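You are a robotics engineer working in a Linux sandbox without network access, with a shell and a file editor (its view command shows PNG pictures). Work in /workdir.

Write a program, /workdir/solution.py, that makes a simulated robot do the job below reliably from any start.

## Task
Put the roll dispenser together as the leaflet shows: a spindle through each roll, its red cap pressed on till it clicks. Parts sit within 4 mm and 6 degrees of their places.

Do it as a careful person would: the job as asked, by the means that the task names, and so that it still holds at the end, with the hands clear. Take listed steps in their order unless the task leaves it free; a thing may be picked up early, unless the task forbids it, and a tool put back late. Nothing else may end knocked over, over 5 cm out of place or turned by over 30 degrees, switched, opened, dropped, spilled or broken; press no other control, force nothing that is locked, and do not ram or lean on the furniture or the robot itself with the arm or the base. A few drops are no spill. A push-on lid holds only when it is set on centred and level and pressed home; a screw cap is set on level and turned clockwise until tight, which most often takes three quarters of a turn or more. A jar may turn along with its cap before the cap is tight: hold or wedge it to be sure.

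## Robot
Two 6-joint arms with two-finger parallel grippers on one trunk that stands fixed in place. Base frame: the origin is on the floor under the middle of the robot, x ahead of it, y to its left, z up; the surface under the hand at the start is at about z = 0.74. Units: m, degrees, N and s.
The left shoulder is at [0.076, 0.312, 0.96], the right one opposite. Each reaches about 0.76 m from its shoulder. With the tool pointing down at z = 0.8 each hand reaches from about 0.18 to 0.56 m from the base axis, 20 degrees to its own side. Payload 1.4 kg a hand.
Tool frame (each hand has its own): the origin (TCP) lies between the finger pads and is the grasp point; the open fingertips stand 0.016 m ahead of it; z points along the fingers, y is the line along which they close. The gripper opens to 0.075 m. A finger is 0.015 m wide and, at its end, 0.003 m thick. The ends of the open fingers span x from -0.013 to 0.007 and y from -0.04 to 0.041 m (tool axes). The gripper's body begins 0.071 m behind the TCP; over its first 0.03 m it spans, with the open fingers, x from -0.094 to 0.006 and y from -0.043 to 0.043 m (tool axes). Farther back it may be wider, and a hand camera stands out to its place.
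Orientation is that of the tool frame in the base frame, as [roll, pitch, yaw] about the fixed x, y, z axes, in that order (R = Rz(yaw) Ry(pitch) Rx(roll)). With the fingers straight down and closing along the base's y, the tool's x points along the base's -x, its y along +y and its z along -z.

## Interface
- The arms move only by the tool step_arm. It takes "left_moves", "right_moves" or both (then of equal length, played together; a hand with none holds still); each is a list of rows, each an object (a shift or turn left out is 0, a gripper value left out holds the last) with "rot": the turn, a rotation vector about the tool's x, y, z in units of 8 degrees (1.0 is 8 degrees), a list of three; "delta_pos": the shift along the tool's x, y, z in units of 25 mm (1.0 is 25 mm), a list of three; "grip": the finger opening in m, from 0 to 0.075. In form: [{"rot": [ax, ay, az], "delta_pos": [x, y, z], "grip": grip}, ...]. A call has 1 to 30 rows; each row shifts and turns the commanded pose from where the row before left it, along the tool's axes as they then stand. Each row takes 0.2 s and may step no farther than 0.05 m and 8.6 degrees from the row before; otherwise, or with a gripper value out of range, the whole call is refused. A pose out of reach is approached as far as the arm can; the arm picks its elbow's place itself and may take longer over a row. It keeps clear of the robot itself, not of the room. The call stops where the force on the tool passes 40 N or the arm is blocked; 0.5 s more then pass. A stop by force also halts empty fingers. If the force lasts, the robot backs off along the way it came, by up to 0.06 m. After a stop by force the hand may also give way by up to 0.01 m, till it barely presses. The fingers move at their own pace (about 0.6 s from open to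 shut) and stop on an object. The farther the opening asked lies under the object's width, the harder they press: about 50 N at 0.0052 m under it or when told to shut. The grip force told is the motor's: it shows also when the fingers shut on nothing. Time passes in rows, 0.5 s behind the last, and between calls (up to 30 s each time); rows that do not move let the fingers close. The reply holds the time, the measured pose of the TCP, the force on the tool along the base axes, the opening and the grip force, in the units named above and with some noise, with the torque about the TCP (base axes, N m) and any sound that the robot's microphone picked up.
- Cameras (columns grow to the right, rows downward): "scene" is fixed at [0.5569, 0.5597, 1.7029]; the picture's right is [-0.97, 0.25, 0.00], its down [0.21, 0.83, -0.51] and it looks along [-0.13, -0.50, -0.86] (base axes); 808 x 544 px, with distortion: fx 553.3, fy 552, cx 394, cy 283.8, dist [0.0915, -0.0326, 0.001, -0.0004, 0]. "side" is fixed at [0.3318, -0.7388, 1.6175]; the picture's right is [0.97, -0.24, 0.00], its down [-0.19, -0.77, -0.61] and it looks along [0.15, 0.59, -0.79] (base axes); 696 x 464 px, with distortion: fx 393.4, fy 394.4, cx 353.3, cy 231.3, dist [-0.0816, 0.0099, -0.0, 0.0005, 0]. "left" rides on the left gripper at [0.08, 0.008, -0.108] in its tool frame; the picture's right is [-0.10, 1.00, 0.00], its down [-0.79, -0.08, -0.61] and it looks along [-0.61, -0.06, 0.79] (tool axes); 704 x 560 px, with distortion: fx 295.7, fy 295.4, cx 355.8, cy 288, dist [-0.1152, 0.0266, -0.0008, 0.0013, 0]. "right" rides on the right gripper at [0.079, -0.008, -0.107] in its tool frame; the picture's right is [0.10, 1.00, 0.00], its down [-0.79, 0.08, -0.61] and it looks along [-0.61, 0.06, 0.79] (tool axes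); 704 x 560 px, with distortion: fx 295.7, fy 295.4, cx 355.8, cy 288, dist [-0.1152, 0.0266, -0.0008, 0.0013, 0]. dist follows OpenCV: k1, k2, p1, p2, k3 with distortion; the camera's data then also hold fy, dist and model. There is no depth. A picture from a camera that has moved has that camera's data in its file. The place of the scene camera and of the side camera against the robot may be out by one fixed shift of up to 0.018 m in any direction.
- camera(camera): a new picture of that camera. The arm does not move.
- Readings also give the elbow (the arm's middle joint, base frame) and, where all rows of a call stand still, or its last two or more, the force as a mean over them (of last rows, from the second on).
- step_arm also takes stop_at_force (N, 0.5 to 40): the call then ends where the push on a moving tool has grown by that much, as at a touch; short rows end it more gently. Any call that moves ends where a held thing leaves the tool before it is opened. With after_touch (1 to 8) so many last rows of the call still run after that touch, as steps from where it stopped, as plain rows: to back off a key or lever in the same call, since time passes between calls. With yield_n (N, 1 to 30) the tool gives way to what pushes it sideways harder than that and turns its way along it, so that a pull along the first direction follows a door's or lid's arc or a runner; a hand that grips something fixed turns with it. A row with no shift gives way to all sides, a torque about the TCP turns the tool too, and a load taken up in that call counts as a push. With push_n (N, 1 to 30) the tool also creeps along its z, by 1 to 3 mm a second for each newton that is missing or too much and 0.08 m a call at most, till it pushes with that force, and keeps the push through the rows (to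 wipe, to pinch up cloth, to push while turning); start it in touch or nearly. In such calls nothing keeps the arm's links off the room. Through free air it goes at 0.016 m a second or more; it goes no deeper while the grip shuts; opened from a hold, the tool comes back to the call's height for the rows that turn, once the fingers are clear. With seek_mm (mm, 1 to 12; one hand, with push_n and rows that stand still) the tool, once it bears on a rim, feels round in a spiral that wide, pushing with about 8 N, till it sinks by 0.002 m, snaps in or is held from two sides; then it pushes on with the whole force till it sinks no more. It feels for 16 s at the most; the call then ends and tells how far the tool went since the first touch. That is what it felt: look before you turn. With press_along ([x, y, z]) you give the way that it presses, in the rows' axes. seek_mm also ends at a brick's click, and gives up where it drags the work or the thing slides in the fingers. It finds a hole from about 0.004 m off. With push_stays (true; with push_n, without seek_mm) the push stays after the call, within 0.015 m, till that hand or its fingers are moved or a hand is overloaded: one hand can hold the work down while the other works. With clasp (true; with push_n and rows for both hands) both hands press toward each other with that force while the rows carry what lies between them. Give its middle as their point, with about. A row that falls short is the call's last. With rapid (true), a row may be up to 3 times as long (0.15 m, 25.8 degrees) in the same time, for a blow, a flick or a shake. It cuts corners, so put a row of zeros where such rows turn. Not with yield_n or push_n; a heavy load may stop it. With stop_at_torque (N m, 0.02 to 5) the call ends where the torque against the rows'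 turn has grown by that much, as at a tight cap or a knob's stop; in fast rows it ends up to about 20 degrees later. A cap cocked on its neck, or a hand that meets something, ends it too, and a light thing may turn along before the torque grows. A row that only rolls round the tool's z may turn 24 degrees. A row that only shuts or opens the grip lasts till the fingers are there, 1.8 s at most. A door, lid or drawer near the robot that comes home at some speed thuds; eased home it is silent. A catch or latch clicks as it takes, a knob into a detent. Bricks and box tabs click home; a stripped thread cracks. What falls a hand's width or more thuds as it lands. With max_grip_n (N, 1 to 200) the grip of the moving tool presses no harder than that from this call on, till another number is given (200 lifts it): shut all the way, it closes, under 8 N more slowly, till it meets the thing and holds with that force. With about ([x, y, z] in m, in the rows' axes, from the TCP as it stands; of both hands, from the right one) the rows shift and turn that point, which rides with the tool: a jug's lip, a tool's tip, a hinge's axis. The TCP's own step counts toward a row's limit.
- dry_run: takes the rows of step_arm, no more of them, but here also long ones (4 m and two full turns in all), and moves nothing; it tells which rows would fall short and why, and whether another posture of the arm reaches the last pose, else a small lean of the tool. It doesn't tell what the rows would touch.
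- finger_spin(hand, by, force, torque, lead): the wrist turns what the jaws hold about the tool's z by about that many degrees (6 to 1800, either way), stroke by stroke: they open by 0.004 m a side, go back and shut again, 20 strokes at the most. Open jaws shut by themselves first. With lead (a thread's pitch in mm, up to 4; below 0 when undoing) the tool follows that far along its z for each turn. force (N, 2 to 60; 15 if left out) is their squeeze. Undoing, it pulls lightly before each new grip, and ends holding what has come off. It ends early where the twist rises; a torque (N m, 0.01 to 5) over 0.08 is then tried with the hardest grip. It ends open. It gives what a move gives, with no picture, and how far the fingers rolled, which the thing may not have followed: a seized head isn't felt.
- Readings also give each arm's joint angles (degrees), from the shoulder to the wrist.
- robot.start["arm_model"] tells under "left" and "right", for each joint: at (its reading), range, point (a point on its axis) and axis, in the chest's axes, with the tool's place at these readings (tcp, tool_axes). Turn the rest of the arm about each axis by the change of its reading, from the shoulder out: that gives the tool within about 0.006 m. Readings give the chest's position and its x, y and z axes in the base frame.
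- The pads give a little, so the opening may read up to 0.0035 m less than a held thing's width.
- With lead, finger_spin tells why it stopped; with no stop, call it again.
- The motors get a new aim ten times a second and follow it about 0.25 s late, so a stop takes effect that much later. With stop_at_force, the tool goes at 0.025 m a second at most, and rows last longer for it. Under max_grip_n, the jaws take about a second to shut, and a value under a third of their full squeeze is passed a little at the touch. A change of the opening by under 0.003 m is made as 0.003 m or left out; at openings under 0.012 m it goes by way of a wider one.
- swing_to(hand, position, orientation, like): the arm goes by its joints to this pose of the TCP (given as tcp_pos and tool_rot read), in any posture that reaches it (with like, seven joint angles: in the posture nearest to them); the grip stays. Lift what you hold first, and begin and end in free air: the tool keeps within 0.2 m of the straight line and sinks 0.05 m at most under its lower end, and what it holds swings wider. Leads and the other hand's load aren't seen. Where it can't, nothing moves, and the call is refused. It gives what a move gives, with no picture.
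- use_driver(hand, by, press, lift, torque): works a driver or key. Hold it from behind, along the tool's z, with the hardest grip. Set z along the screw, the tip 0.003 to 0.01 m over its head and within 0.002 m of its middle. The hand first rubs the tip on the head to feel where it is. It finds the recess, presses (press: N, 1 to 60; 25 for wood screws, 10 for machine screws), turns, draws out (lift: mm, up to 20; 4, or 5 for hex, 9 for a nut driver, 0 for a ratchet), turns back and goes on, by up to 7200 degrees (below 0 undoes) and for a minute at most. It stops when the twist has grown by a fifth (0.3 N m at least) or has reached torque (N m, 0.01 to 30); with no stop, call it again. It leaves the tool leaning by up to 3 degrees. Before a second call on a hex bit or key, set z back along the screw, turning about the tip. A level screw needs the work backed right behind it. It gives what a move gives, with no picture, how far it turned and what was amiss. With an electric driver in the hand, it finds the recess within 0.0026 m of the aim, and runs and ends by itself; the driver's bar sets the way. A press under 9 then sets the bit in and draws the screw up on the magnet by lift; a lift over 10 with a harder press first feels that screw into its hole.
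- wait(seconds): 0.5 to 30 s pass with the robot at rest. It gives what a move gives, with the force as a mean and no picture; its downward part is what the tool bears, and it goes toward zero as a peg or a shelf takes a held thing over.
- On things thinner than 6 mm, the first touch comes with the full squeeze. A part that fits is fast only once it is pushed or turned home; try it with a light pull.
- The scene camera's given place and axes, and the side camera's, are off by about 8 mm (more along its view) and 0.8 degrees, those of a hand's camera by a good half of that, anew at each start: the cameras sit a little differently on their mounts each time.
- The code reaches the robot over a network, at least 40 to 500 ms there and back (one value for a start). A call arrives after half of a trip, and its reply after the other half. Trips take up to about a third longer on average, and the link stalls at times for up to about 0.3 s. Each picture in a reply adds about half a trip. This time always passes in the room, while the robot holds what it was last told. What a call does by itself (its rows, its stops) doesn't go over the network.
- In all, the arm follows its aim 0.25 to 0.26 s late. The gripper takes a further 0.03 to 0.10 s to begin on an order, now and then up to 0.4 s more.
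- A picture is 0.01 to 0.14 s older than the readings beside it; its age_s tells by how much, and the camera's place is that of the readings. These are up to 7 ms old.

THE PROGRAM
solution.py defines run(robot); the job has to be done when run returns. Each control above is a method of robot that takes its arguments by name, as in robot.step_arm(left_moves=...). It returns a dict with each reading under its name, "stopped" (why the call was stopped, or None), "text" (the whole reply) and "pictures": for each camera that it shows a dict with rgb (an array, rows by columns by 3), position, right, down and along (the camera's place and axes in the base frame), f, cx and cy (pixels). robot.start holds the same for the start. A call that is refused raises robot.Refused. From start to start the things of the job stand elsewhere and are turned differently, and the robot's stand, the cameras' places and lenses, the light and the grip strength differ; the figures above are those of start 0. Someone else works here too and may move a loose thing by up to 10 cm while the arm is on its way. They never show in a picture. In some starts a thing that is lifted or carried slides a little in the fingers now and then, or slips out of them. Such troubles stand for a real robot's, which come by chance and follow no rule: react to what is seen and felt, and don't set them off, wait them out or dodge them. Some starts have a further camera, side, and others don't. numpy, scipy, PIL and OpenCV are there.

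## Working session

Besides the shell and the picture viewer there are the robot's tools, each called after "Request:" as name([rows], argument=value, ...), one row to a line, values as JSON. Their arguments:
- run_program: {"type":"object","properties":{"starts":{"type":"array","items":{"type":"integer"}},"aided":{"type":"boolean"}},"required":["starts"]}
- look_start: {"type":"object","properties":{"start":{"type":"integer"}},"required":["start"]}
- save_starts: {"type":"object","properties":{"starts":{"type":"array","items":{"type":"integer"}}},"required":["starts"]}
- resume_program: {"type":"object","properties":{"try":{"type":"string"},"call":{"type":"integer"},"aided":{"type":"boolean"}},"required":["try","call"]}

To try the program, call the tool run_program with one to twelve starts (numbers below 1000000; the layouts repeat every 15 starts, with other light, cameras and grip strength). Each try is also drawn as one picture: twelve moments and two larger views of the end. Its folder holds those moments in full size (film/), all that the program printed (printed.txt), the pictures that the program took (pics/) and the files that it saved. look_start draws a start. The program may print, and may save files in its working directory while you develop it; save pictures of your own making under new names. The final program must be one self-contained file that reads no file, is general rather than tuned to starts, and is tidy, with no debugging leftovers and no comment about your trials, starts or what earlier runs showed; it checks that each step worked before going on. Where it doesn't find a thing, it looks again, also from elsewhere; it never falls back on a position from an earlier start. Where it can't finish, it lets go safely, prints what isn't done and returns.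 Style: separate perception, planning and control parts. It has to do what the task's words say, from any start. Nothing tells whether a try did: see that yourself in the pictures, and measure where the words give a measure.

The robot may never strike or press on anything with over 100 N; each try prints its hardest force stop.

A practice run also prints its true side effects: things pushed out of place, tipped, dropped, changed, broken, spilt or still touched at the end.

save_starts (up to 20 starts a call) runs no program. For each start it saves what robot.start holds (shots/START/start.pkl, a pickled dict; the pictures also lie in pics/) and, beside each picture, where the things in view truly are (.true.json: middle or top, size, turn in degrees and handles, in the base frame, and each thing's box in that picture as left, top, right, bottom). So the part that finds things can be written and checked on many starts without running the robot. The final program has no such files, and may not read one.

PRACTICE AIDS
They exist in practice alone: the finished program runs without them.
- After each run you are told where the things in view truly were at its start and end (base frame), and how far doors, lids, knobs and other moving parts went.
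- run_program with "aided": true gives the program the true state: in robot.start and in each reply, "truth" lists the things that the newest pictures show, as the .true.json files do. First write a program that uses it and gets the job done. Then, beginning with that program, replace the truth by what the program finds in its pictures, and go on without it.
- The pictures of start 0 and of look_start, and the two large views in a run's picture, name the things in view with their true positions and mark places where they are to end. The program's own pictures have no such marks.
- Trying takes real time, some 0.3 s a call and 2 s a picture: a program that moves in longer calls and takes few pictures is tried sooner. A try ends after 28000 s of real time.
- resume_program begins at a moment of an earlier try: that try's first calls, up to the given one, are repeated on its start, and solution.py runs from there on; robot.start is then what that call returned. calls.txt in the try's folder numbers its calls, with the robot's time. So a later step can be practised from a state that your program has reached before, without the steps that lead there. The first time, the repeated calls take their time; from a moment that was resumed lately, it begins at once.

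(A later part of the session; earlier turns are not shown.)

```bash
cd /workdir && awk '/==== fit_spindle/{f=1} f' runs/012_start40/trace.txt | head -50 | cut -c1-260
```

```text
==== fit_spindle() after call 119 t250
  120 t258 approach>go>travel L n24 at[482  84 825] F[-3  3  0] w43.5 lead[0 0 0 1 1 0] push0   
121 LOOK left by approach 0.9s frame:5,-3,0/0 rest:5,-4,1/0 bar:4,-5,0/0 s1:10,16,1/180 s3:10,18,1/180
  122 t261 take>close_in>line L n3 at[487 102 798] F[ 2 -2 -1] w43.5 lead[0 0 0 0 1 0] push0   
  123 t262 close_in>settle>line L n1 at[487  99 796] F[ 2 -2  0] w43.5 lead[0 0 0 0 0 0] push0   
  124 t264 take>close_in>line L n3 at[487 107 770] F[-2  1  0] w43.5 lead[ 0  0 -1  0  0  0] push0   
  125 t265 close_in>settle>line L n1 at[489 107 767] F[-2  1  1] w43.5 lead[ 0  0 -1  0  0 -1] push0   
  126 t267 take>close_in>grip L n1 at[489 107 765] F[-1  1  0] w12.2 lead[0 0 0 0 0 0] push0   
  127 t269 take>close_in>grip L n1 at[489 107 765] F[0 1 0] w43.2 lead[0 0 0 0 0 0] push0   
  128 t271 close_in>back_off>line L n5 at[484  89 824] F[ 3 -2 -1] w43.2 lead[0 0 0 0 0 0] push0   
TROUBLE the left hand did not get hold of the spindle 1 ['attempt', 'method', 'fit_spindle', 'choose_part', 'shift', 'take', 'close_in']
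  129 t272 clear_hands>empty_hand>exert L n1 at[484  89 824] F[ 2 -1 -1] w43.2 lead[0 0 0 0 0 0] push0   
  130 t273 clear_hands>empty_hand>exert R n1 at[ 272 -422  974] F[1 0 0] w75.0 lead[ 0  0  1 -1  0  0] push0   
  131 t277 clear_hands>park>travel L n14 at[269 422 969] F[2 0 0] w43.2 lead[0 0 0 0 0 1] push0   
132 LOOK scene by recover 1.2s frame:5,-3,0/0 rest:(396,-3,741/75) green:5,-3,0/0 white:5,-2,-1/0 brown:4,-3,-1/0 bar:4,-4,0/-1 s1:11,16,0/0 s2:10,16,1/180 s3:9,18,1/180 c1:6,-2,0/-1 c2:6,-1,0/-1 c3:4,-2,0/1
133 LOOK side by recover 1.1s frame:5,-3,0/0 rest:(396,-3,741/75) green:5,-3,0/0 white:5,-2,-1/0 brown:4,-3,-1/0 bar:5,-3,0/0 s1:11,16,0/0 s2:10,16,1/180 s3:10,18,1/180 c1:6,-2,0/-1 c2:6,-1,0/-1 c3:4,-2,0/1
==== fit_spindle() after call 133 t277
  134 t285 approach>go>travel L n14 at[482  85 829] F[-4  3  0] w43.2 lead[0 0 1 0 1 0] push0   
135 LOOK left by approach 1.1s frame:5,-3,0/0 rest:5,-4,1/0 bar:5,-3,0/0 s1:11,16,0/0 s3:10,18,1/180
  136 t288 take>close_in>line L n3 at[486 101 797] F[ 0 -1  1] w43.2 lead[0 0 0 0 1 0] push0   
  137 t289 close_in>settle>line L n1 at[487  99 795] F[-1  1  1] w43.2 lead[0 0 0 0 0 0] push0   
  138 t291 take>close_in>line L n3 at[488 106 766] F[0 0 1] w43.2 lead[0 0 0 0 0 0] push0   
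  139 t292 take>close_in>grip L n1 at[488 106 765] F[0 1 1] w12.8 lead[0 0 0 0 0 0] push0   
  140 t294 take>close_in>grip L n1 at[488 106 765] F[-2  2  0] w42.9 lead[0 0 0 0 0 0] push0   
  141 t296 close_in>back_off>line L n5 at[484  87 824] F[-1  0 -2] w42.9 lead[ 0 -1  0  0  0  0] push0   
TROUBLE the left hand did not get hold of the spindle 1 ['attempt', 'method', 'fit_spindle', 'choose_part', 'shift', 'take', 'close_in']
  142 t297 clear_hands>empty_hand>exert L n1 at[484  87 824] F[ 1  0 -2] w42.9 lead[ 0 -1  0  0  0  0] push0   
  143 t298 clear_hands>empty_hand>exert R n1 at[ 272 -422  974] F[-1 -1  1] w75.0 lead[ 0  0  1 -1  0  0] push0   
  144 t302 clear_hands>park>travel L n14 at[271 423 967] F[ 1  0 -1] w42.9 lead[ 0 -1  0  1  0  1] push0   
145 LOOK scene by recover 1.1s frame:5,-3,0/0 rest:(396,-3,741/75) green:5,-3,0/0 white:5,-2,-1/0 brown:4,-3,0/0 bar:5,-3,0/-1 s1:10,16,0/0 s2:10,16,1/180 s3:10,18,1/180 c1:6,-2,0/-1 c2:6,-1,0/-1 c3:4,-2,0/1
146 LOOK side by recover 1.2s frame:5,-3,0/0 rest:(396,-3,741/75) green:5,-3,0/0 white:5,-2,0/0 brown:4,-3,0/0 bar:5,-3,0/0 s1:10,16,0/0 s2:10,16,1/180 s3:10,18,1/180 c1:6,-2,0/-1 c2:6,-1,0/-1 c3:4,-2,0/1
==== fit_spindle() after call 146 t302
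  147 t310 approach>go>travel L n14 at[484  86 828] F[-4  3  0] w42.9 lead[0 0 1 0 0 0] push0   
148 LOOK left by approach 1.0s frame:5,-3,0/0 rest:5,-4,1/0 bar:5,-3,0/-1 s1:10,16,0/0 s3:10,18,1/180
  149 t313 take>close_in>line L n3 at[487 100 796] F[0 0 1] w42.9 lead[0 0 1 0 1 0] push0   
  150 t315 take>close_in>line L n3 at[487 107 767] F[0 0 1] w42.9 lead[0 1 0 0 1 0] push0   
  151 t316 close_in>settle>line L n1 at[489 108 764] F[-4  2  2] w42.9 lead[ 0  0 -1  0  0  0] push0   
  152 t317 close_in>settle>line L n1 at[490 107 765] F[-2  2  0] w42.9 lead[ 0  0 -1  1  0  0] push0   
  153 t318 take>close_in>grip L n1 at[491 107 765] F[ 3 -4  2] w12.6 lead[ 0  0 -1  1  0  0] push0   
  154 t320 take>close_in>grip L n1 at[491 108 766] F[-3  3  0] w42.6 lead[0 0 0 0 0 0] push0   
  155 t322 close_in>back_off>line L n5 at[487  89 826] F[-2  1 -1] w42.6 lead[0 0 0 0 0 1] push0   
TROUBLE the left hand did not get hold of the spindle 1 ['attempt', 'method', 'fit_spindle', 'choose_part', 'shift', 'take', 'close_in']
  156 t323 clear_hands>empty_hand>exert L n1 at[487  89 827] F[ 0  0 -1] w42.6 lead[0 0 0 0 0 1] push0   
  157 t324 clear_hands>empty_hand>exert R n1 at[ 272 -422  974] F[ 0  0 -1] w75.0 lead[ 0  0  1 -1  0  0] push0   
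  158 t328 clear_hands>park>travel L n14 at[268 421 968] F[2 1 1] w42.6 lead[ 0  0 -1  0  0  1] push0   
159 LOOK scene by recover 1.3s frame:5,-3,0/0 rest:(396,-3,741/75) green:5,-3,0/0 white:5,-2,0/0 brown:4,-3,0/0 bar:5,-3,0/-1 s1:10,16,0/1 s2:9,16,1/-179 s3:9,18,1/180 c1:6,-2,0/-1 c2:6,-1,0/-1 c3:4,-2,0/1
160 LOOK side by recover 1.4s frame:5,-3,0/0 rest:(397,-3,740/75) green:5,-3,0/0 white:5,-2,0/0 brown:4,-3,0/0 bar:5,-3,0/-1 s1:10,16,0/0 s2:9,16,0/-179 s3:10,18,1/180 c1:6,-2,0/-1 c2:6,-1,0/-1 c3:4,-2,0/1
==== fit_spindle() after call 160 t328
  161 t336 approach>go>travel L n14 at[486  86 828] F[-5  3  1] w42.6 lead[0 0 1 0 1 0] push0   
162 LOOK left by approach 1.5s frame:5,-3,0/0 rest:5,-4,0/0 bar:5,-3,0/-1 s1:11,16,0/0
```

```bash
cd /workdir && cat src/f_eyes.py src/e_view.py
```

```text
# ======================================================================================
# Perception: finding and following the things
# ======================================================================================
# Things that look like no other, and so can show where a camera stands.
LANDMARKS = ('frame', *ROLLS, 'bar')
# Parts of these larger things can be taken for the thing, so they have to be found first.
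MISTAKABLE = {'white roll': ['frame'], 'bar': ['frame', 'rest'], **dict.fromkeys(SPINDLES, ['frame', 'rest', 'bar'])}
SEARCH_YAWS = {'leaflet': range(-140, -39, 2), **dict.fromkeys(('rest', *SPINDLES), range(0, 360, 4)),
               **dict.fromkeys(('frame', 'bar', *ROLLS), range(0, 180, 4)), **dict.fromkeys(CAPS, range(0, 180, 10))}


class Sweep:
    """Searches the whole table, as one picture shows it, for a shape's colours."""
    STEP = 0.004
    XS, YS = np.arange(0.0, 1.1, STEP), np.arange(-1.1, 1.1, STEP)
    GRID = np.stack(np.meshgrid(XS, YS, [0.0], indexing='ij'), -1).reshape(-1, 3)

    def __init__(self, view, camera):
        self.view, self.to_camera, self.pixels = view, inverse(camera), {}
        blue = (self.layer(TABLE, BLUE) > 0).reshape(len(self.XS), -1).astype(np.uint8)
        top = self.GRID[cv2.morphologyEx(blue, cv2.MORPH_OPEN, np.ones((7, 7), np.uint8)).ravel() > 0, :2]
        self.low, self.high = (top.min(0), top.max(0)) if len(top) else (np.zeros(2), np.ones(2))
        low, high = np.maximum(self.low - 0.1, (0.12, -0.95)), np.minimum(self.high + 0.1, (0.9, 0.95))
        self.spots = np.flatnonzero(((self.GRID[:, :2] > low) & (self.GRID[:, :2] < high)).all(1))

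    def layer(self, height, colour):
        """A plan of the colour at this height: 0.5 where it shows, -0.5 where not, 0 where hidden."""
        height = TABLE + round((height - TABLE) / 0.006) * 0.006
        if height not in self.pixels:
            self.pixels[height] = self.view.index(self.view.project(apply(self.to_camera, self.GRID + EZ * height)))
        return ((self.view.colours[colour] - 0.5) * self.view.open)[self.pixels[height]]

    def offsets(self, points, yaw):
        cells = np.round(points @ turn(EZ * yaw).T / self.STEP).astype(int)
        return cells[:, 0] * len(self.YS) + cells[:, 1]

    @staticmethod
    def mean(layer, spots, offsets):
        return layer.take(spots + offsets[:, None], mode='clip').mean(0)

    def candidates(self, shape, lie, yaws, count=6):
        patches = [(apply(lie, points), colour) for points, colour in shape.patches]
        layers = [self.layer(points[:, 2].mean(), colour) for points, colour in patches]
        corners = apply(lie, np.vstack(shape.corners))
        low, high, main = corners.min(0) - 0.007, corners.max(0) + 0.007, patches[0][1]
        shares = lattice(*[np.linspace(0, 1, 7)] * 2, [0])
        ring = low + shares[(shares[:, :2] % 1 == 0).any(1)] * (high - low)
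        around = np.minimum(self.layer(TABLE, main), self.layer(min(high[2] - 0.007, TABLE + 0.05), main))
        size = (high - low)[:2]
        stride = 2 if size.min() > 0.05 else 1
        spots = self.spots[(self.spots % len(self.YS) % stride == 0) & (self.spots // len(self.YS) % stride == 0)]
        found = []
        for yaw in yaws:
            offsets = [self.offsets(points, yaw) for points, _ in patches]
            left = spots
            for pair in offsets[0][[[1, -2], [2, -1]]]:
                left = left[self.mean(layers[0], left, pair) > 0.1]
            inside = np.mean([self.mean(layer, left, o) for layer, o in zip(layers, offsets)], 0)
            score = 2 * inside if patches[-1][1] == BLUE else inside - self.mean(around, left, self.offsets(ring, yaw))
            found += [(score[k], left[k], yaw) for k in np.argsort(-score)[:30] if score[k] > 0.3]
        chosen = []
        for score, spot, yaw in sorted(found, reverse=True):
            if len(chosen) < count and all(norm(self.GRID[spot] - p) > np.clip(0.4 * size.min(), 0.025, 0.05) for p, _ in chosen):
                chosen.append((self.GRID[spot], yaw))
        return [flat_pose(*p, yaw) @ lie for p, yaw in chosen]


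class Eyes:
    """Brings each new picture into the belief."""

    def __init__(self, belief):
        self.belief = belief
        self.given_mount, self.table_tone, self.calibrated = {}, {}, set()
        self.absences = dict.fromkeys(THINGS, 0)

    def see(self, name, picture, tool=None, wanted=()):
        """Follows the known things, searches for the others, and returns those that it saw.

        A thing that is wanted or should show, but isn't seen at its place, is searched for, too.
        """
        belief, camera = self.belief, f'camera {name}'
        self.place_camera(name, picture, tool)
        view = View(picture, self.table_tone.get(name))
        self.table_tone[name] = view.table_tone
        if name in HANDS and name not in self.calibrated and not belief.load(name):
            self.calibrate(name, view)
        self.cover_robot(view, camera)
        before = belief.snapshot()
        seen, amiss = self.follow_all(view, camera, wanted)
        if self.is_astray(seen, amiss):
            belief.restore(before)
            belief.loosen(*((f'joints {name}', np.eye(6) * (1.5 * DEG) ** 2) if name in HANDS else (camera, spread(6, 0.6))))
            seen, amiss = self.follow_all(view, camera, wanted)
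            if self.is_astray(seen, amiss):
                belief.restore(before)
                return set()
        self.note_absences(view, camera, seen)
        if belief.known() and min(self.doubt(thing, camera) for thing in belief.known()) > 0.015:
            return seen
        sweep = Sweep(view, belief.pose(camera))
        for thing in THINGS:
            sought = thing not in belief.parent or thing in amiss and belief.parent[thing] in (None, 'rest')
            if sought and self.search(thing, sweep, camera):
                seen.add(thing)
        if name == 'scene':
            belief.table_top = sweep.low, sweep.high
        for cap in seen.intersection(CAPS):
            if belief.parent[cap] is None:
                self.tell_ends(cap, view, camera)
        return seen

    def place_camera(self, name, picture, tool):
        belief, camera = self.belief, f'camera {name}'
        axes = np.c_[picture['right'], picture['down'], picture['along']]
        given = pose(picture['position'], Rotation.from_matrix(axes).as_matrix())
        if name not in HANDS:
            if not belief.knows(camera):
                belief.put(camera, None, given, spread(10, 0.8))
        elif name in self.given_mount:
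            belief.set_reading(name, given @ inverse(self.given_mount[name]))
        else:
            self.given_mount[name] = inverse(tool) @ given
            belief.put(camera, name, self.given_mount[name], spread(4.5, 0.4))

    def calibrate(self, hand, view):
        belief, camera = self.belief, f'camera {hand}'
        sighting = Fitter(view, FingerEdges(belief.opening[hand])).fit(*belief.expected(hand, camera), spread(0.3, 0.3))
        if sighting and sighting.matched > 0.7:
            belief.learn(hand, camera, sighting)
            self.calibrated.add(hand)

    def cover_robot(self, view, camera):
        belief = self.belief
        to_camera = inverse(belief.pose(camera))
        for corners in mount_shape().corners:
            view.cover(apply(to_camera, lattice(*np.linspace(corners.min(0), corners.max(0), 8).T)))
        for hand in HANDS:
            own = camera == f'camera {hand}'
            for corners in belief.gripper(hand).corners[:-1 if own else None]:
                points = np.vstack([corners, (corners[:, None] + corners).reshape(-1, 3) / 2])
                view.cover(apply(to_camera @ belief.pose(hand), points))
            if not own:
                centres = belief.balls(hand, belief.joints(hand))
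                balls = apply(to_camera, centres[:, None] + ARM_RADIUS * unit(lattice(*[(-1, 0, 1)] * 3)))
                for pair in zip(balls, balls[1:]):
                    view.cover(np.vstack(pair))

    def fitter(self, thing, view, camera, shape=None):
        """Given a shape for the thing with all that it bears, that hides nothing of it."""
        belief = self.belief
        to_camera = inverse(belief.pose(camera))
        others = [name for name in belief.known() if name != thing and not (shape and belief.parent[name] == thing)]
        return Fitter(view, shape or belief.shapes[thing], [(belief.shapes[name], to_camera @ belief.pose(name)) for name in others])

    def whole_shape(self, thing):
        """The frame moves with the parts on it; the rest is searched for once, while the spindles lie on it."""
        belief = self.belief
        parts = [(belief.shapes[name], belief.local[name]) for name in belief.children(thing)]
        return rest_shape(True) if thing == 'rest' else Assembly(belief.shapes[thing], parts)

    def doubt(self, thing, camera):
        return np.sqrt(np.trace(self.belief.expected(thing, camera)[1][:3, :3]))

    def follow_all(self, view, camera, wanted):
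        """Returns the things that were seen, and those that should have been."""
        belief, seen = self.belief, set()
        things = [thing for thing in belief.known() if self.is_in_view(thing, view, camera)]
        due = [thing for thing in things if thing != 'rest' and (thing in wanted or self.should_show(thing, view, camera))]

        def rank(thing):
            if thing not in LANDMARKS:
                return 1 + (thing in ('leaflet', 'rest'))
            sighting = self.sight(thing, view, camera, False)
            return -sighting.matched ** 2 * sighting.share * (1.5 if thing == 'frame' else 1) if sighting else 0
        things.sort(key=rank)
        for may_have_moved, thing in itertools.product((False, True), things):
            if thing not in seen and belief.knows(thing) and (seen or thing in LANDMARKS or self.doubt(thing, camera) < 0.012):
                if self.follow(thing, view, camera, may_have_moved):
                    seen.add(thing)
        return seen, set(due) - seen

    @staticmethod
    def is_astray(seen, amiss):
        """Where most things fail to show, the camera's place is wrong rather than theirs."""
        return len(amiss & {*ROLLS, *CAPS}) > max(1, len(seen & {'frame', *ROLLS, *CAPS}))

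    def is_in_view(self, thing, view, camera):
        belief = self.belief
        if belief.parent[thing] in HANDS:
            return thing not in SPINDLES or camera != f'camera {belief.parent[thing]}'
        points = np.vstack([points for points, _ in belief.shapes[thing].patches])
        return view.shows(view.project(apply(belief.relative(thing, camera)[0], points))).any()

    def sight(self, thing, view, camera, may_have_moved):
        """A believable sighting of a known thing near its place, or None."""
        belief = self.belief
        expected, cov = belief.expected(thing, camera)
        axes = twist_turn((inverse(belief.pose(camera)) @ belief.pose(belief.parent[thing]))[:3, :3])
        fitter = self.fitter(thing, view, camera, self.whole_shape(thing) if may_have_moved and thing == 'frame' else None)
        sighting = fitter.fit(expected, cov + axes @ belief.play(thing, may_have_moved) @ axes.T, self.floor(thing))
        strict = may_have_moved or belief.parent[thing] not in HANDS and self.doubt(thing, camera) > 0.01
        return sighting if self.believable(sighting, strict) else None

    def follow(self, thing, view, camera, may_have_moved):
        """Returns whether it saw the thing; a poor match at the old place yields to a good one nearby."""
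        belief = self.belief
        sighting = self.sight(thing, view, camera, may_have_moved)
        if sighting is None:
            return False
        if not may_have_moved and belief.parent[thing] is None and thing in LANDMARKS and sighting.matched < 0.72:
            rival = self.sight(thing, view, camera, True)
            if rival and rival.matched > sighting.matched + 0.1 and norm((rival.pose - sighting.pose)[:3, 3]) > 0.004:
                return False
        play = belief.play(thing, may_have_moved)
        belief.loosen(thing, play)
        if belief.surprise(thing, camera, sighting) > 22:
            belief.loosen(thing, -play)
            return False
        belief.learn(thing, camera, sighting)
        return True

    @staticmethod
    def believable(sighting, strict):
        if sighting is None or sighting.coloured < (0.35 if sighting.matched > 0.8 else 0.55):
            return False
        if strict:
            return sighting.matched > 0.64 and sighting.count >= 30 and sighting.share > 0.4
        return sighting.matched > 0.5 and sighting.count >= 20

    @staticmethod
    def floor(thing):
        """The least error of a sighting; the leaflet's sheet is only roughly known."""
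        return spread(6, 1.5) if thing == 'leaflet' else spread(0.25, 0.1)

    def should_show(self, thing, view, camera):
        points = apply(self.belief.relative(thing, camera)[0], self.belief.shapes[thing].patches[0][0])
        return self.fitter(thing, view, camera).in_plain_view(points).mean() > 0.7

    def note_absences(self, view, camera, seen):
        """Forgets a thing whose place shows empty; a part on the frame only after several such pictures."""
        belief = self.belief
        for thing in belief.known():
            parent = belief.parent.get(thing)
            if thing in seen:
                self.absences[thing] = 0
            elif belief.knows(thing) and thing != 'rest' and (parent in (None, 'rest') or parent in seen):
                self.absences[thing] += self.is_gone(thing, view, camera)
                if self.absences[thing] > (2 if parent == 'frame' else 0):
                    self.absences[thing] = 0
                    belief.forget(thing)

    def is_gone(self, thing, view, camera):
        """Whether a thing's place lies in plain view and shows neither its colour nor its edges."""
        fitter, (expected, cov) = self.fitter(thing, view, camera), self.belief.expected(thing, camera)
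        deviation = np.sqrt(np.diag(cov)[:3])
        points, colour = fitter.shape.patches[0]
        points = apply(expected, points)
        plain = fitter.in_plain_view(points)
        if norm(deviation) > 0.02 or plain.mean() < 0.5:
            return False
        shifts = lattice((-2, -1, 0, 1, 2), (-2, -1, 0, 1, 2), [0]) * deviation
        if view.suits(view.project(points[plain] + shifts[:, None]), colour).mean(1).max() > 0.45:
            return False
        sighting = fitter.fit(expected, cov)
        return sighting is not None and sighting.matched < 0.7

    def places(self, thing, sweep):
        """Groups of poses at which a thing may lie, the likeliest first."""
        belief = self.belief
        if not all(map(belief.knows, MISTAKABLE.get(thing, ()))):
            return
        lies = [stance(thing)]
        if thing in SPINDLES:
            yield from ([T] for T in belief.pose('rest') @ REST_SLOTS if not self.is_taken(thing, T, False))
< truncated lines 275-286 >
...     if any(found):
                sighting, T = max(filter(None, found), key=lambda entry: entry[0].evidence)
                belief.forget(thing)
                belief.put(thing, None, T, lying(60, 30))
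                belief.learn(thing, camera, sighting)
                for spindle, slot in zip(SPINDLES, REST_SLOTS) if thing == 'rest' else ():
                    belief.put(spindle, 'rest', slot, spread((2, 0.7, 0.7), 0.3))
                return True
        belief.restore(before)
        return False

    def try_place(self, thing, T, view, camera):
        """A good sighting near a pose on the table, and that pose bettered; or None."""
        belief = self.belief
        for _ in range(2):
            belief.put(thing, None, T, lying(8, 20 if thing in CAPS else 5))
            fitter = self.fitter(thing, view, camera, self.whole_shape(thing))
            sighting = fitter.fit(*self.around(thing, camera), self.floor(thing))
            if sighting is None or sighting.matched < 0.35:
                return None
            seen = belief.pose(camera) @ sighting.pose
            T = nudged(T, twist_between(T, seen) * (1, 1, 0, 0, 0, 1))
            least = 0.64 if thing in ('frame', 'rest') else 0.7
            if self.believable(sighting, True) and sighting.matched > least and sighting.matched * sighting.share > 0.42:
                whole = thing not in SPINDLES or fitter.shows_patch(sighting.pose, 1)
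                return (sighting, T) if whole and not self.is_taken(thing, seen, T[2, 3] < stance(thing)[2, 3] + 0.005) else None
        return None

    def around(self, thing, camera):
        """The pose to fit a candidate from: its place in the picture is known, its tilt and distance less so."""
        expected, cov = self.belief.expected(thing, camera)
        ray = unit(expected[:3, 3])
        across = np.c_[np.eye(3) - np.outer(ray, ray), np.zeros((3, 3))]
        cov = cov - cov @ across.T @ np.linalg.solve(across @ cov @ across.T + np.eye(3) * 0.008 ** 2, across @ cov)
        return expected, cov

    def is_taken(self, thing, T, on_table=True):
        """Whether another thing fills that place or, for a thing that is to lie on the table, the room under it."""
        belief = self.belief
        points = apply(T, belief.shapes[thing].patches[0][0])
        levels = [points, points * (1, 1, 0) + EZ * (TABLE + 0.004)] if on_table else [points]
        others = [name for name in belief.known() if thing not in (name, belief.parent[name]) and (on_table or name != 'rest')]
        return any((belief.shapes[name].distance(apply(inverse(belief.pose(name)), level)) < 0.006).mean() > 0.4
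                   for name in others for level in levels)

    def tell_ends(self, cap, view, camera):
        """The bore is darker than the rim round it; the closed end is even."""
        belief = self.belief
        T = belief.relative(cap, camera)[0]
        slant = -unit(T[:3, 3]) @ T[:3, 0]
        bore_size = abs(slant) * 0.012 * view.focus[0] / T[2, 3]
        ring = np.array([turn(EX * angle) @ EY for angle in np.arange(12) * np.pi / 6])
        middle, rim = (apply(T, EX * np.sign(slant) * CAP_HALF + ring * radius) for radius in (0.002, 0.01))
        if bore_size > 3.5 and self.fitter(cap, view, camera).in_plain_view(middle).all():
            ratio = np.median(view.redness(view.project(middle))) / np.median(view.redness(view.project(rim)))
            vote = (ramp(ratio, 0.85, 0.72) - 0.7 * ramp(ratio, 0.86, 0.94)) * ramp(bore_size, 3, 8)
            belief.mouth_votes[cap] += vote * np.sign(slant)
            if belief.mouth_votes[cap] < 0:
                belief.mouth_votes[cap] *= -1
                belief.local[cap] = belief.local[cap] @ HALF_TURN
# ======================================================================================
# Perception: fitting a shape to a picture
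# ======================================================================================
Sighting = namedtuple('Sighting', 'pose weights rest count matched coloured evidence share')


class View:
    """One picture: its lens, maps of how well each pixel suits each colour, and where the robot hides it."""

    def __init__(self, picture, table_tone=None):
        self.focus = np.array([picture['f'], picture.get('fy', picture['f'])])
        self.centre = np.array([picture['cx'], picture['cy']])
        self.distortion = np.r_[picture.get('dist', []), np.zeros(5)][:5]
        rgb = cv2.GaussianBlur(picture['rgb'].astype(np.float32), (0, 0), 0.7)
        self.size = np.array(rgb.shape[1::-1])
        self.red = rgb[..., 0]
        self.contrast = rgb - 0.6 * rgb.mean(2, keepdims=True)
        red, green, blue = np.log(cv2.GaussianBlur(rgb, (0, 0), 0.7) + 4).transpose(2, 0, 1)
        tones = np.dstack([red - blue, red + blue - 2 * green, (red + green + blue) / 3])
        self.table_tone = self.find_table(tones, table_tone)
        warm, pink, light = (tones - self.table_tone.astype(np.float32)).transpose(2, 0, 1)
        plain = ramp(warm, 0.05, 0.16) * ramp(warm, 0.75, 0.5) * ramp(np.abs(pink), 0.45, 0.25)
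        self.colours = np.array([
            plain * ramp(light, -0.3, 0.1),
            plain * ramp(light, -0.9, -0.5),
            plain,
            ramp(light, -0.35, -0.7) * ramp(np.abs(pink), 0.5, 0.3) * ramp(warm, 0.9, 0.6) * ramp(warm, 0, 0.1),
            ramp(pink, 0.25, 0.55) * ramp(warm, 0.4, 0.7),
            ramp(pink, -0.5, -0.9) * ramp(warm + pink, 0.1, -0.3),
            ramp(warm, 0.5, 0.75) * ramp(pink, 0.35, 0.15) * ramp(warm + pink, 0.2, 0.45),
            ramp(warm, 0.16, 0.08) * ramp(np.abs(pink), 0.16, 0.08) * ramp(light, -0.8, -0.5)])
        self.open = np.pad(np.ones(self.size[::-1] - 8, np.uint8), 4)

    @staticmethod
    def find_table(tones, guess):
        """The table is the bluest large surface."""
        tones = tones[::4, ::4].reshape(-1, 3)
        tones = tones[tones[:, 2] > 3.7]
        tone = np.median(tones[tones[:, 0] <= np.percentile(tones[:, 0], 12)], 0) if guess is None else guess
        for _ in range(3):
            near = norm(tones[:, :2] - tone[:2], axis=1) < 0.07
            if near.mean() > 0.04:
                tone = np.median(tones[near], 0)
        return tone

    def project(self, points):
        """Pixels of points in the camera's frame; far outside the picture for what the lens can't see."""
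        flat = points[..., :2] / np.maximum(points[..., 2:], 1e-3)
        x, y = flat[..., :1], flat[..., 1:]
        k1, k2, p1, p2, k3 = self.distortion
        r2 = np.minimum(x * x + y * y, 3.0)
        bent = flat * (1 + r2 * (k1 + r2 * (k2 + r2 * k3)) + 2 * (p1 * y + p2 * x)) + r2 * (p2, p1)
        return bent * self.focus + self.centre

    def cover(self, points, margin=3):
        """Marks the convex hull of the points as hidden."""
        points = points[points[:, 2] > 0.02]
        if len(points) > 2:
            hull = cv2.convexHull(np.clip(self.project(points), -3000, 3000).astype(np.int32))
            cv2.fillConvexPoly(self.open, hull, 0)
            cv2.polylines(self.open, [hull], True, 0, 2 * margin + 1)

    def index(self, pixels):
        pixels = np.clip(pixels + 0.5, 0, self.size - 1).astype(np.int32)
        return pixels[..., 1], pixels[..., 0]

    def shows(self, pixels):
        return self.open[self.index(pixels)] > 0

    def suits(self, pixels, colour):
        return self.colours[(colour, *self.index(pixels))]

    def redness(self, pixels):
        return self.red[self.index(pixels)] + 1

    def sample(self, pixels):
        pixels = pixels.astype(np.float32)
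        return cv2.remap(self.contrast, pixels, None, cv2.INTER_LINEAR, borderMode=cv2.BORDER_REPLICATE)


class Fitter:
    """Finds the pose, in the camera's frame, that lays a shape's edges on those of a picture."""

    def __init__(self, view, shape, others=()):
        self.view, self.shape, self.others = view, shape, others
        self.random, self.whole = np.random.default_rng(0), 1

    def in_plain_view(self, points):
        plain = self.view.shows(self.view.project(points))
        for shape, other in self.others:
            back = inverse(other)
            plain &= ~shape.hides(apply(back, points), back[:3, 3], 2 * MM)
        return plain

    def shows_patch(self, T, number):
        points, colour = self.shape.patches[number]
        pixels = self.view.project(apply(T, points))
        return (self.view.suits(pixels, colour) * self.view.shows(pixels)).mean() > 0.4

    def visible(self, T):
        """The edges that neither point at the camera nor lie behind other things."""
        eye = inverse(T)[:3, 3]
        edges = self.shape.outline(eye)
        keep = norm(np.cross(edges.tangent, unit(edges.point - eye)), axis=1) > 0.3
        self.whole = keep.sum()
        for shape, other in self.others:
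            back = inverse(other)
            keep[keep] = ~shape.hides(apply(back @ T, edges.point[keep]), back[:3, 3], 0.0)
        return subset(edges, keep & (apply(T, edges.point)[:, 2] > 0.03))

    def laid(self, edges, T):
        """Pixels, outward normals, the pixels' change with a twist, and pixels to a metre."""
        points = apply(T, edges.point)
        pixels = self.view.project(points)
        lens = (self.view.project(points[:, None] + 1e-5 * np.eye(3)) - pixels[:, None]).transpose(0, 2, 1) / 1e-5
        along = unit(np.einsum('nij,nj->ni', lens, edges.tangent @ T[:3, :3].T))
        normals = along[:, ::-1] * (-1, 1)
        facing = np.einsum('ni,nij,nj->n', normals, lens, edges.outward @ T[:3, :3].T)
        J = np.concatenate([lens, np.cross((points - T[:3, 3])[:, None], lens)], 2)
        return pixels, normals * np.where(facing < 0, -1, 1)[:, None], J, self.view.focus[0] / points[:, 2]

    def scatter(self, T, cov):
        """Tries many poses drawn from the prior, in ever narrower rounds, by the colours along the outline.

        Points that alone pin down some way of moving, as at the end of a long thing, weigh the more.
        """
        view, edges = self.view, self.visible(T)
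        edges = subset(edges, (np.abs(view.project(apply(T, edges.point)) - view.centre) < view.size * 0.6).all(1))
        rim = edges.outward.any(1)
        edges = subset(edges, np.argsort(self.random.random(len(rim)) * np.where(rim, 1, 3))[:180])
        if len(edges.point) < 8:
            return T
        rim = edges.outward.any(1)
        values, vectors = np.linalg.eigh(cov)
        root = vectors * np.sqrt(np.maximum(values, 0))
        centre, width = np.zeros(6), 1.3
        for _ in range(6):
            pixels, normals, J, scale = self.laid(edges, nudged(T, root @ centre))
            across = np.einsum('ni,nik->nk', normals, J @ root)
            blur = width * np.percentile(norm(across, axis=1), 80)
            if blur < 0.9:
                break
            weight = (across @ np.linalg.inv(across.T @ across + 30 * np.eye(6)) * across).sum(1)
            weight = 0.6 * weight / weight.sum() + 0.4 / len(weight)
            draws = self.random.normal(size=(1500 if blur > 6 else 500, 6)) * width
            tried = pixels + (draws @ (J @ root).reshape(-1, 6).T).reshape(len(draws), -1, 2)
            step = normals * np.clip(np.minimum(blur / 2, 4 * MM * scale), 2, 8)[:, None]
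            gain = rim * (view.suits(tried - step, edges.colour) - view.suits(tried + step, edges.colour))
            if blur < 8:
                jump = np.abs(view.sample(tried + 1.2 * normals) - view.sample(tried - 1.2 * normals)).sum(2)
                gain = gain + 0.6 * jump / (jump + 15)
            score = (gain * view.shows(tried)) @ weight - 0.002 * ((centre + draws) ** 2).sum(1)
            best = np.argsort(-score)[:8]
            best = best[norm((tried[best] - tried[best[0]]).mean(1), axis=1) < blur / 2]
            centre, width = centre + draws[best].mean(0), width * 0.42
        return nudged(T, root @ centre)

    def find_edges(self, edges, pixels, normals, reach):
        """How far along each normal the likeliest edge lies, and how clear it is."""
        offsets = np.arange(-reach - 1, reach + 1.01, 0.5)
        line = pixels[:, None] + normals[:, None] * offsets[:, None]
        aside = (normals[:, ::-1] * (1, -1))[:, None]
        profile = sum(self.view.sample(line + k * aside) for k in (-1, 0, 1)) / 3
        slope = norm(profile[:, 2:] - profile[:, :-2], axis=2)
        middle, line, offsets = slope[:, 1:-1], line[:, 2:-2], offsets[2:-2]
        colour, step = edges.colour[:, None], 2 * normals[:, None]
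        sides = self.view.suits(line - step, colour) - self.view.suits(line + step, colour)
        score = middle / (middle + 4) * (1 + 0.7 * sides * edges.outward.any(1)[:, None])
        score *= np.exp(-(offsets / reach) ** 2) * ((middle >= slope[:, 2:]) & (middle > slope[:, :-2]) & (middle > 1.8))
        rows, best = np.arange(len(pixels)), score.argmax(1)
        a, b, c = (slope[rows, best + k] for k in range(3))
        return offsets[best] + 0.25 * (a - c) / np.minimum(a - 2 * b + c, -1e-6), (score.max(1) > 0) * np.minimum(b / 6, 1)

    def fit(self, expected, cov, floor=spread(0.25, 0.1)):
        """The sighting nearest to the expected pose, or None where too little of the shape is in view."""
        cov = cov + spread(0.3, 0.15)
        T, stiffness = self.scatter(expected, cov), np.linalg.inv(cov)
        for turn_number, reach in enumerate((4, 3, 2, 2)):
            if turn_number % 2 == 0:
                edges = self.visible(T)
                edges = subset(edges, self.view.shows(self.view.project(apply(T, edges.point))))
                if len(edges.point) < 10:
                    return None
            pixels, normals, J, scale = self.laid(edges, T)
            J = np.einsum('ni,nik->nk', normals, J)
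            offsets, clear = self.find_edges(edges, pixels, normals, reach)
            noise = 0.5 * np.sqrt(max(1.0, clear.sum() / 50))
            step, strayed = np.zeros(6), twist_between(expected, T)
            for _ in range(5):
                weight = clear / (1 + ((offsets - J @ step) / (0.35 * reach)) ** 2) ** 2 / noise ** 2
                step = np.linalg.solve(J.T * weight @ J + stiffness, J.T * weight @ offsets - stiffness @ strayed)
            T = nudged(T, step)
        misses, rim = offsets - J @ step, edges.outward.any(1)
        swell = rim * np.hypot(0.3, 0.25 * MM * scale)
        packed = np.linalg.qr(np.c_[J, swell, misses] * np.sqrt(weight)[:, None], mode='r')[:6]
        A, bias, rest = packed[:, :6], packed[:, 6], packed[:, 7]
        whiten = np.linalg.inv(np.linalg.cholesky(np.eye(6) + np.outer(bias, bias) + A @ floor @ A.T))
        hits = (clear > 0) & (np.abs(misses) < 1.1)
        inside = self.view.suits(pixels - 2.5 * normals, edges.colour)[rim]
        return Sighting(T, whiten @ A, whiten @ rest, len(hits), hits.mean(), inside.mean() if rim.any() else 0.0,
                        (clear * hits).sum() - 0.6 * (~hits).sum(), len(hits) / self.whole)
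```

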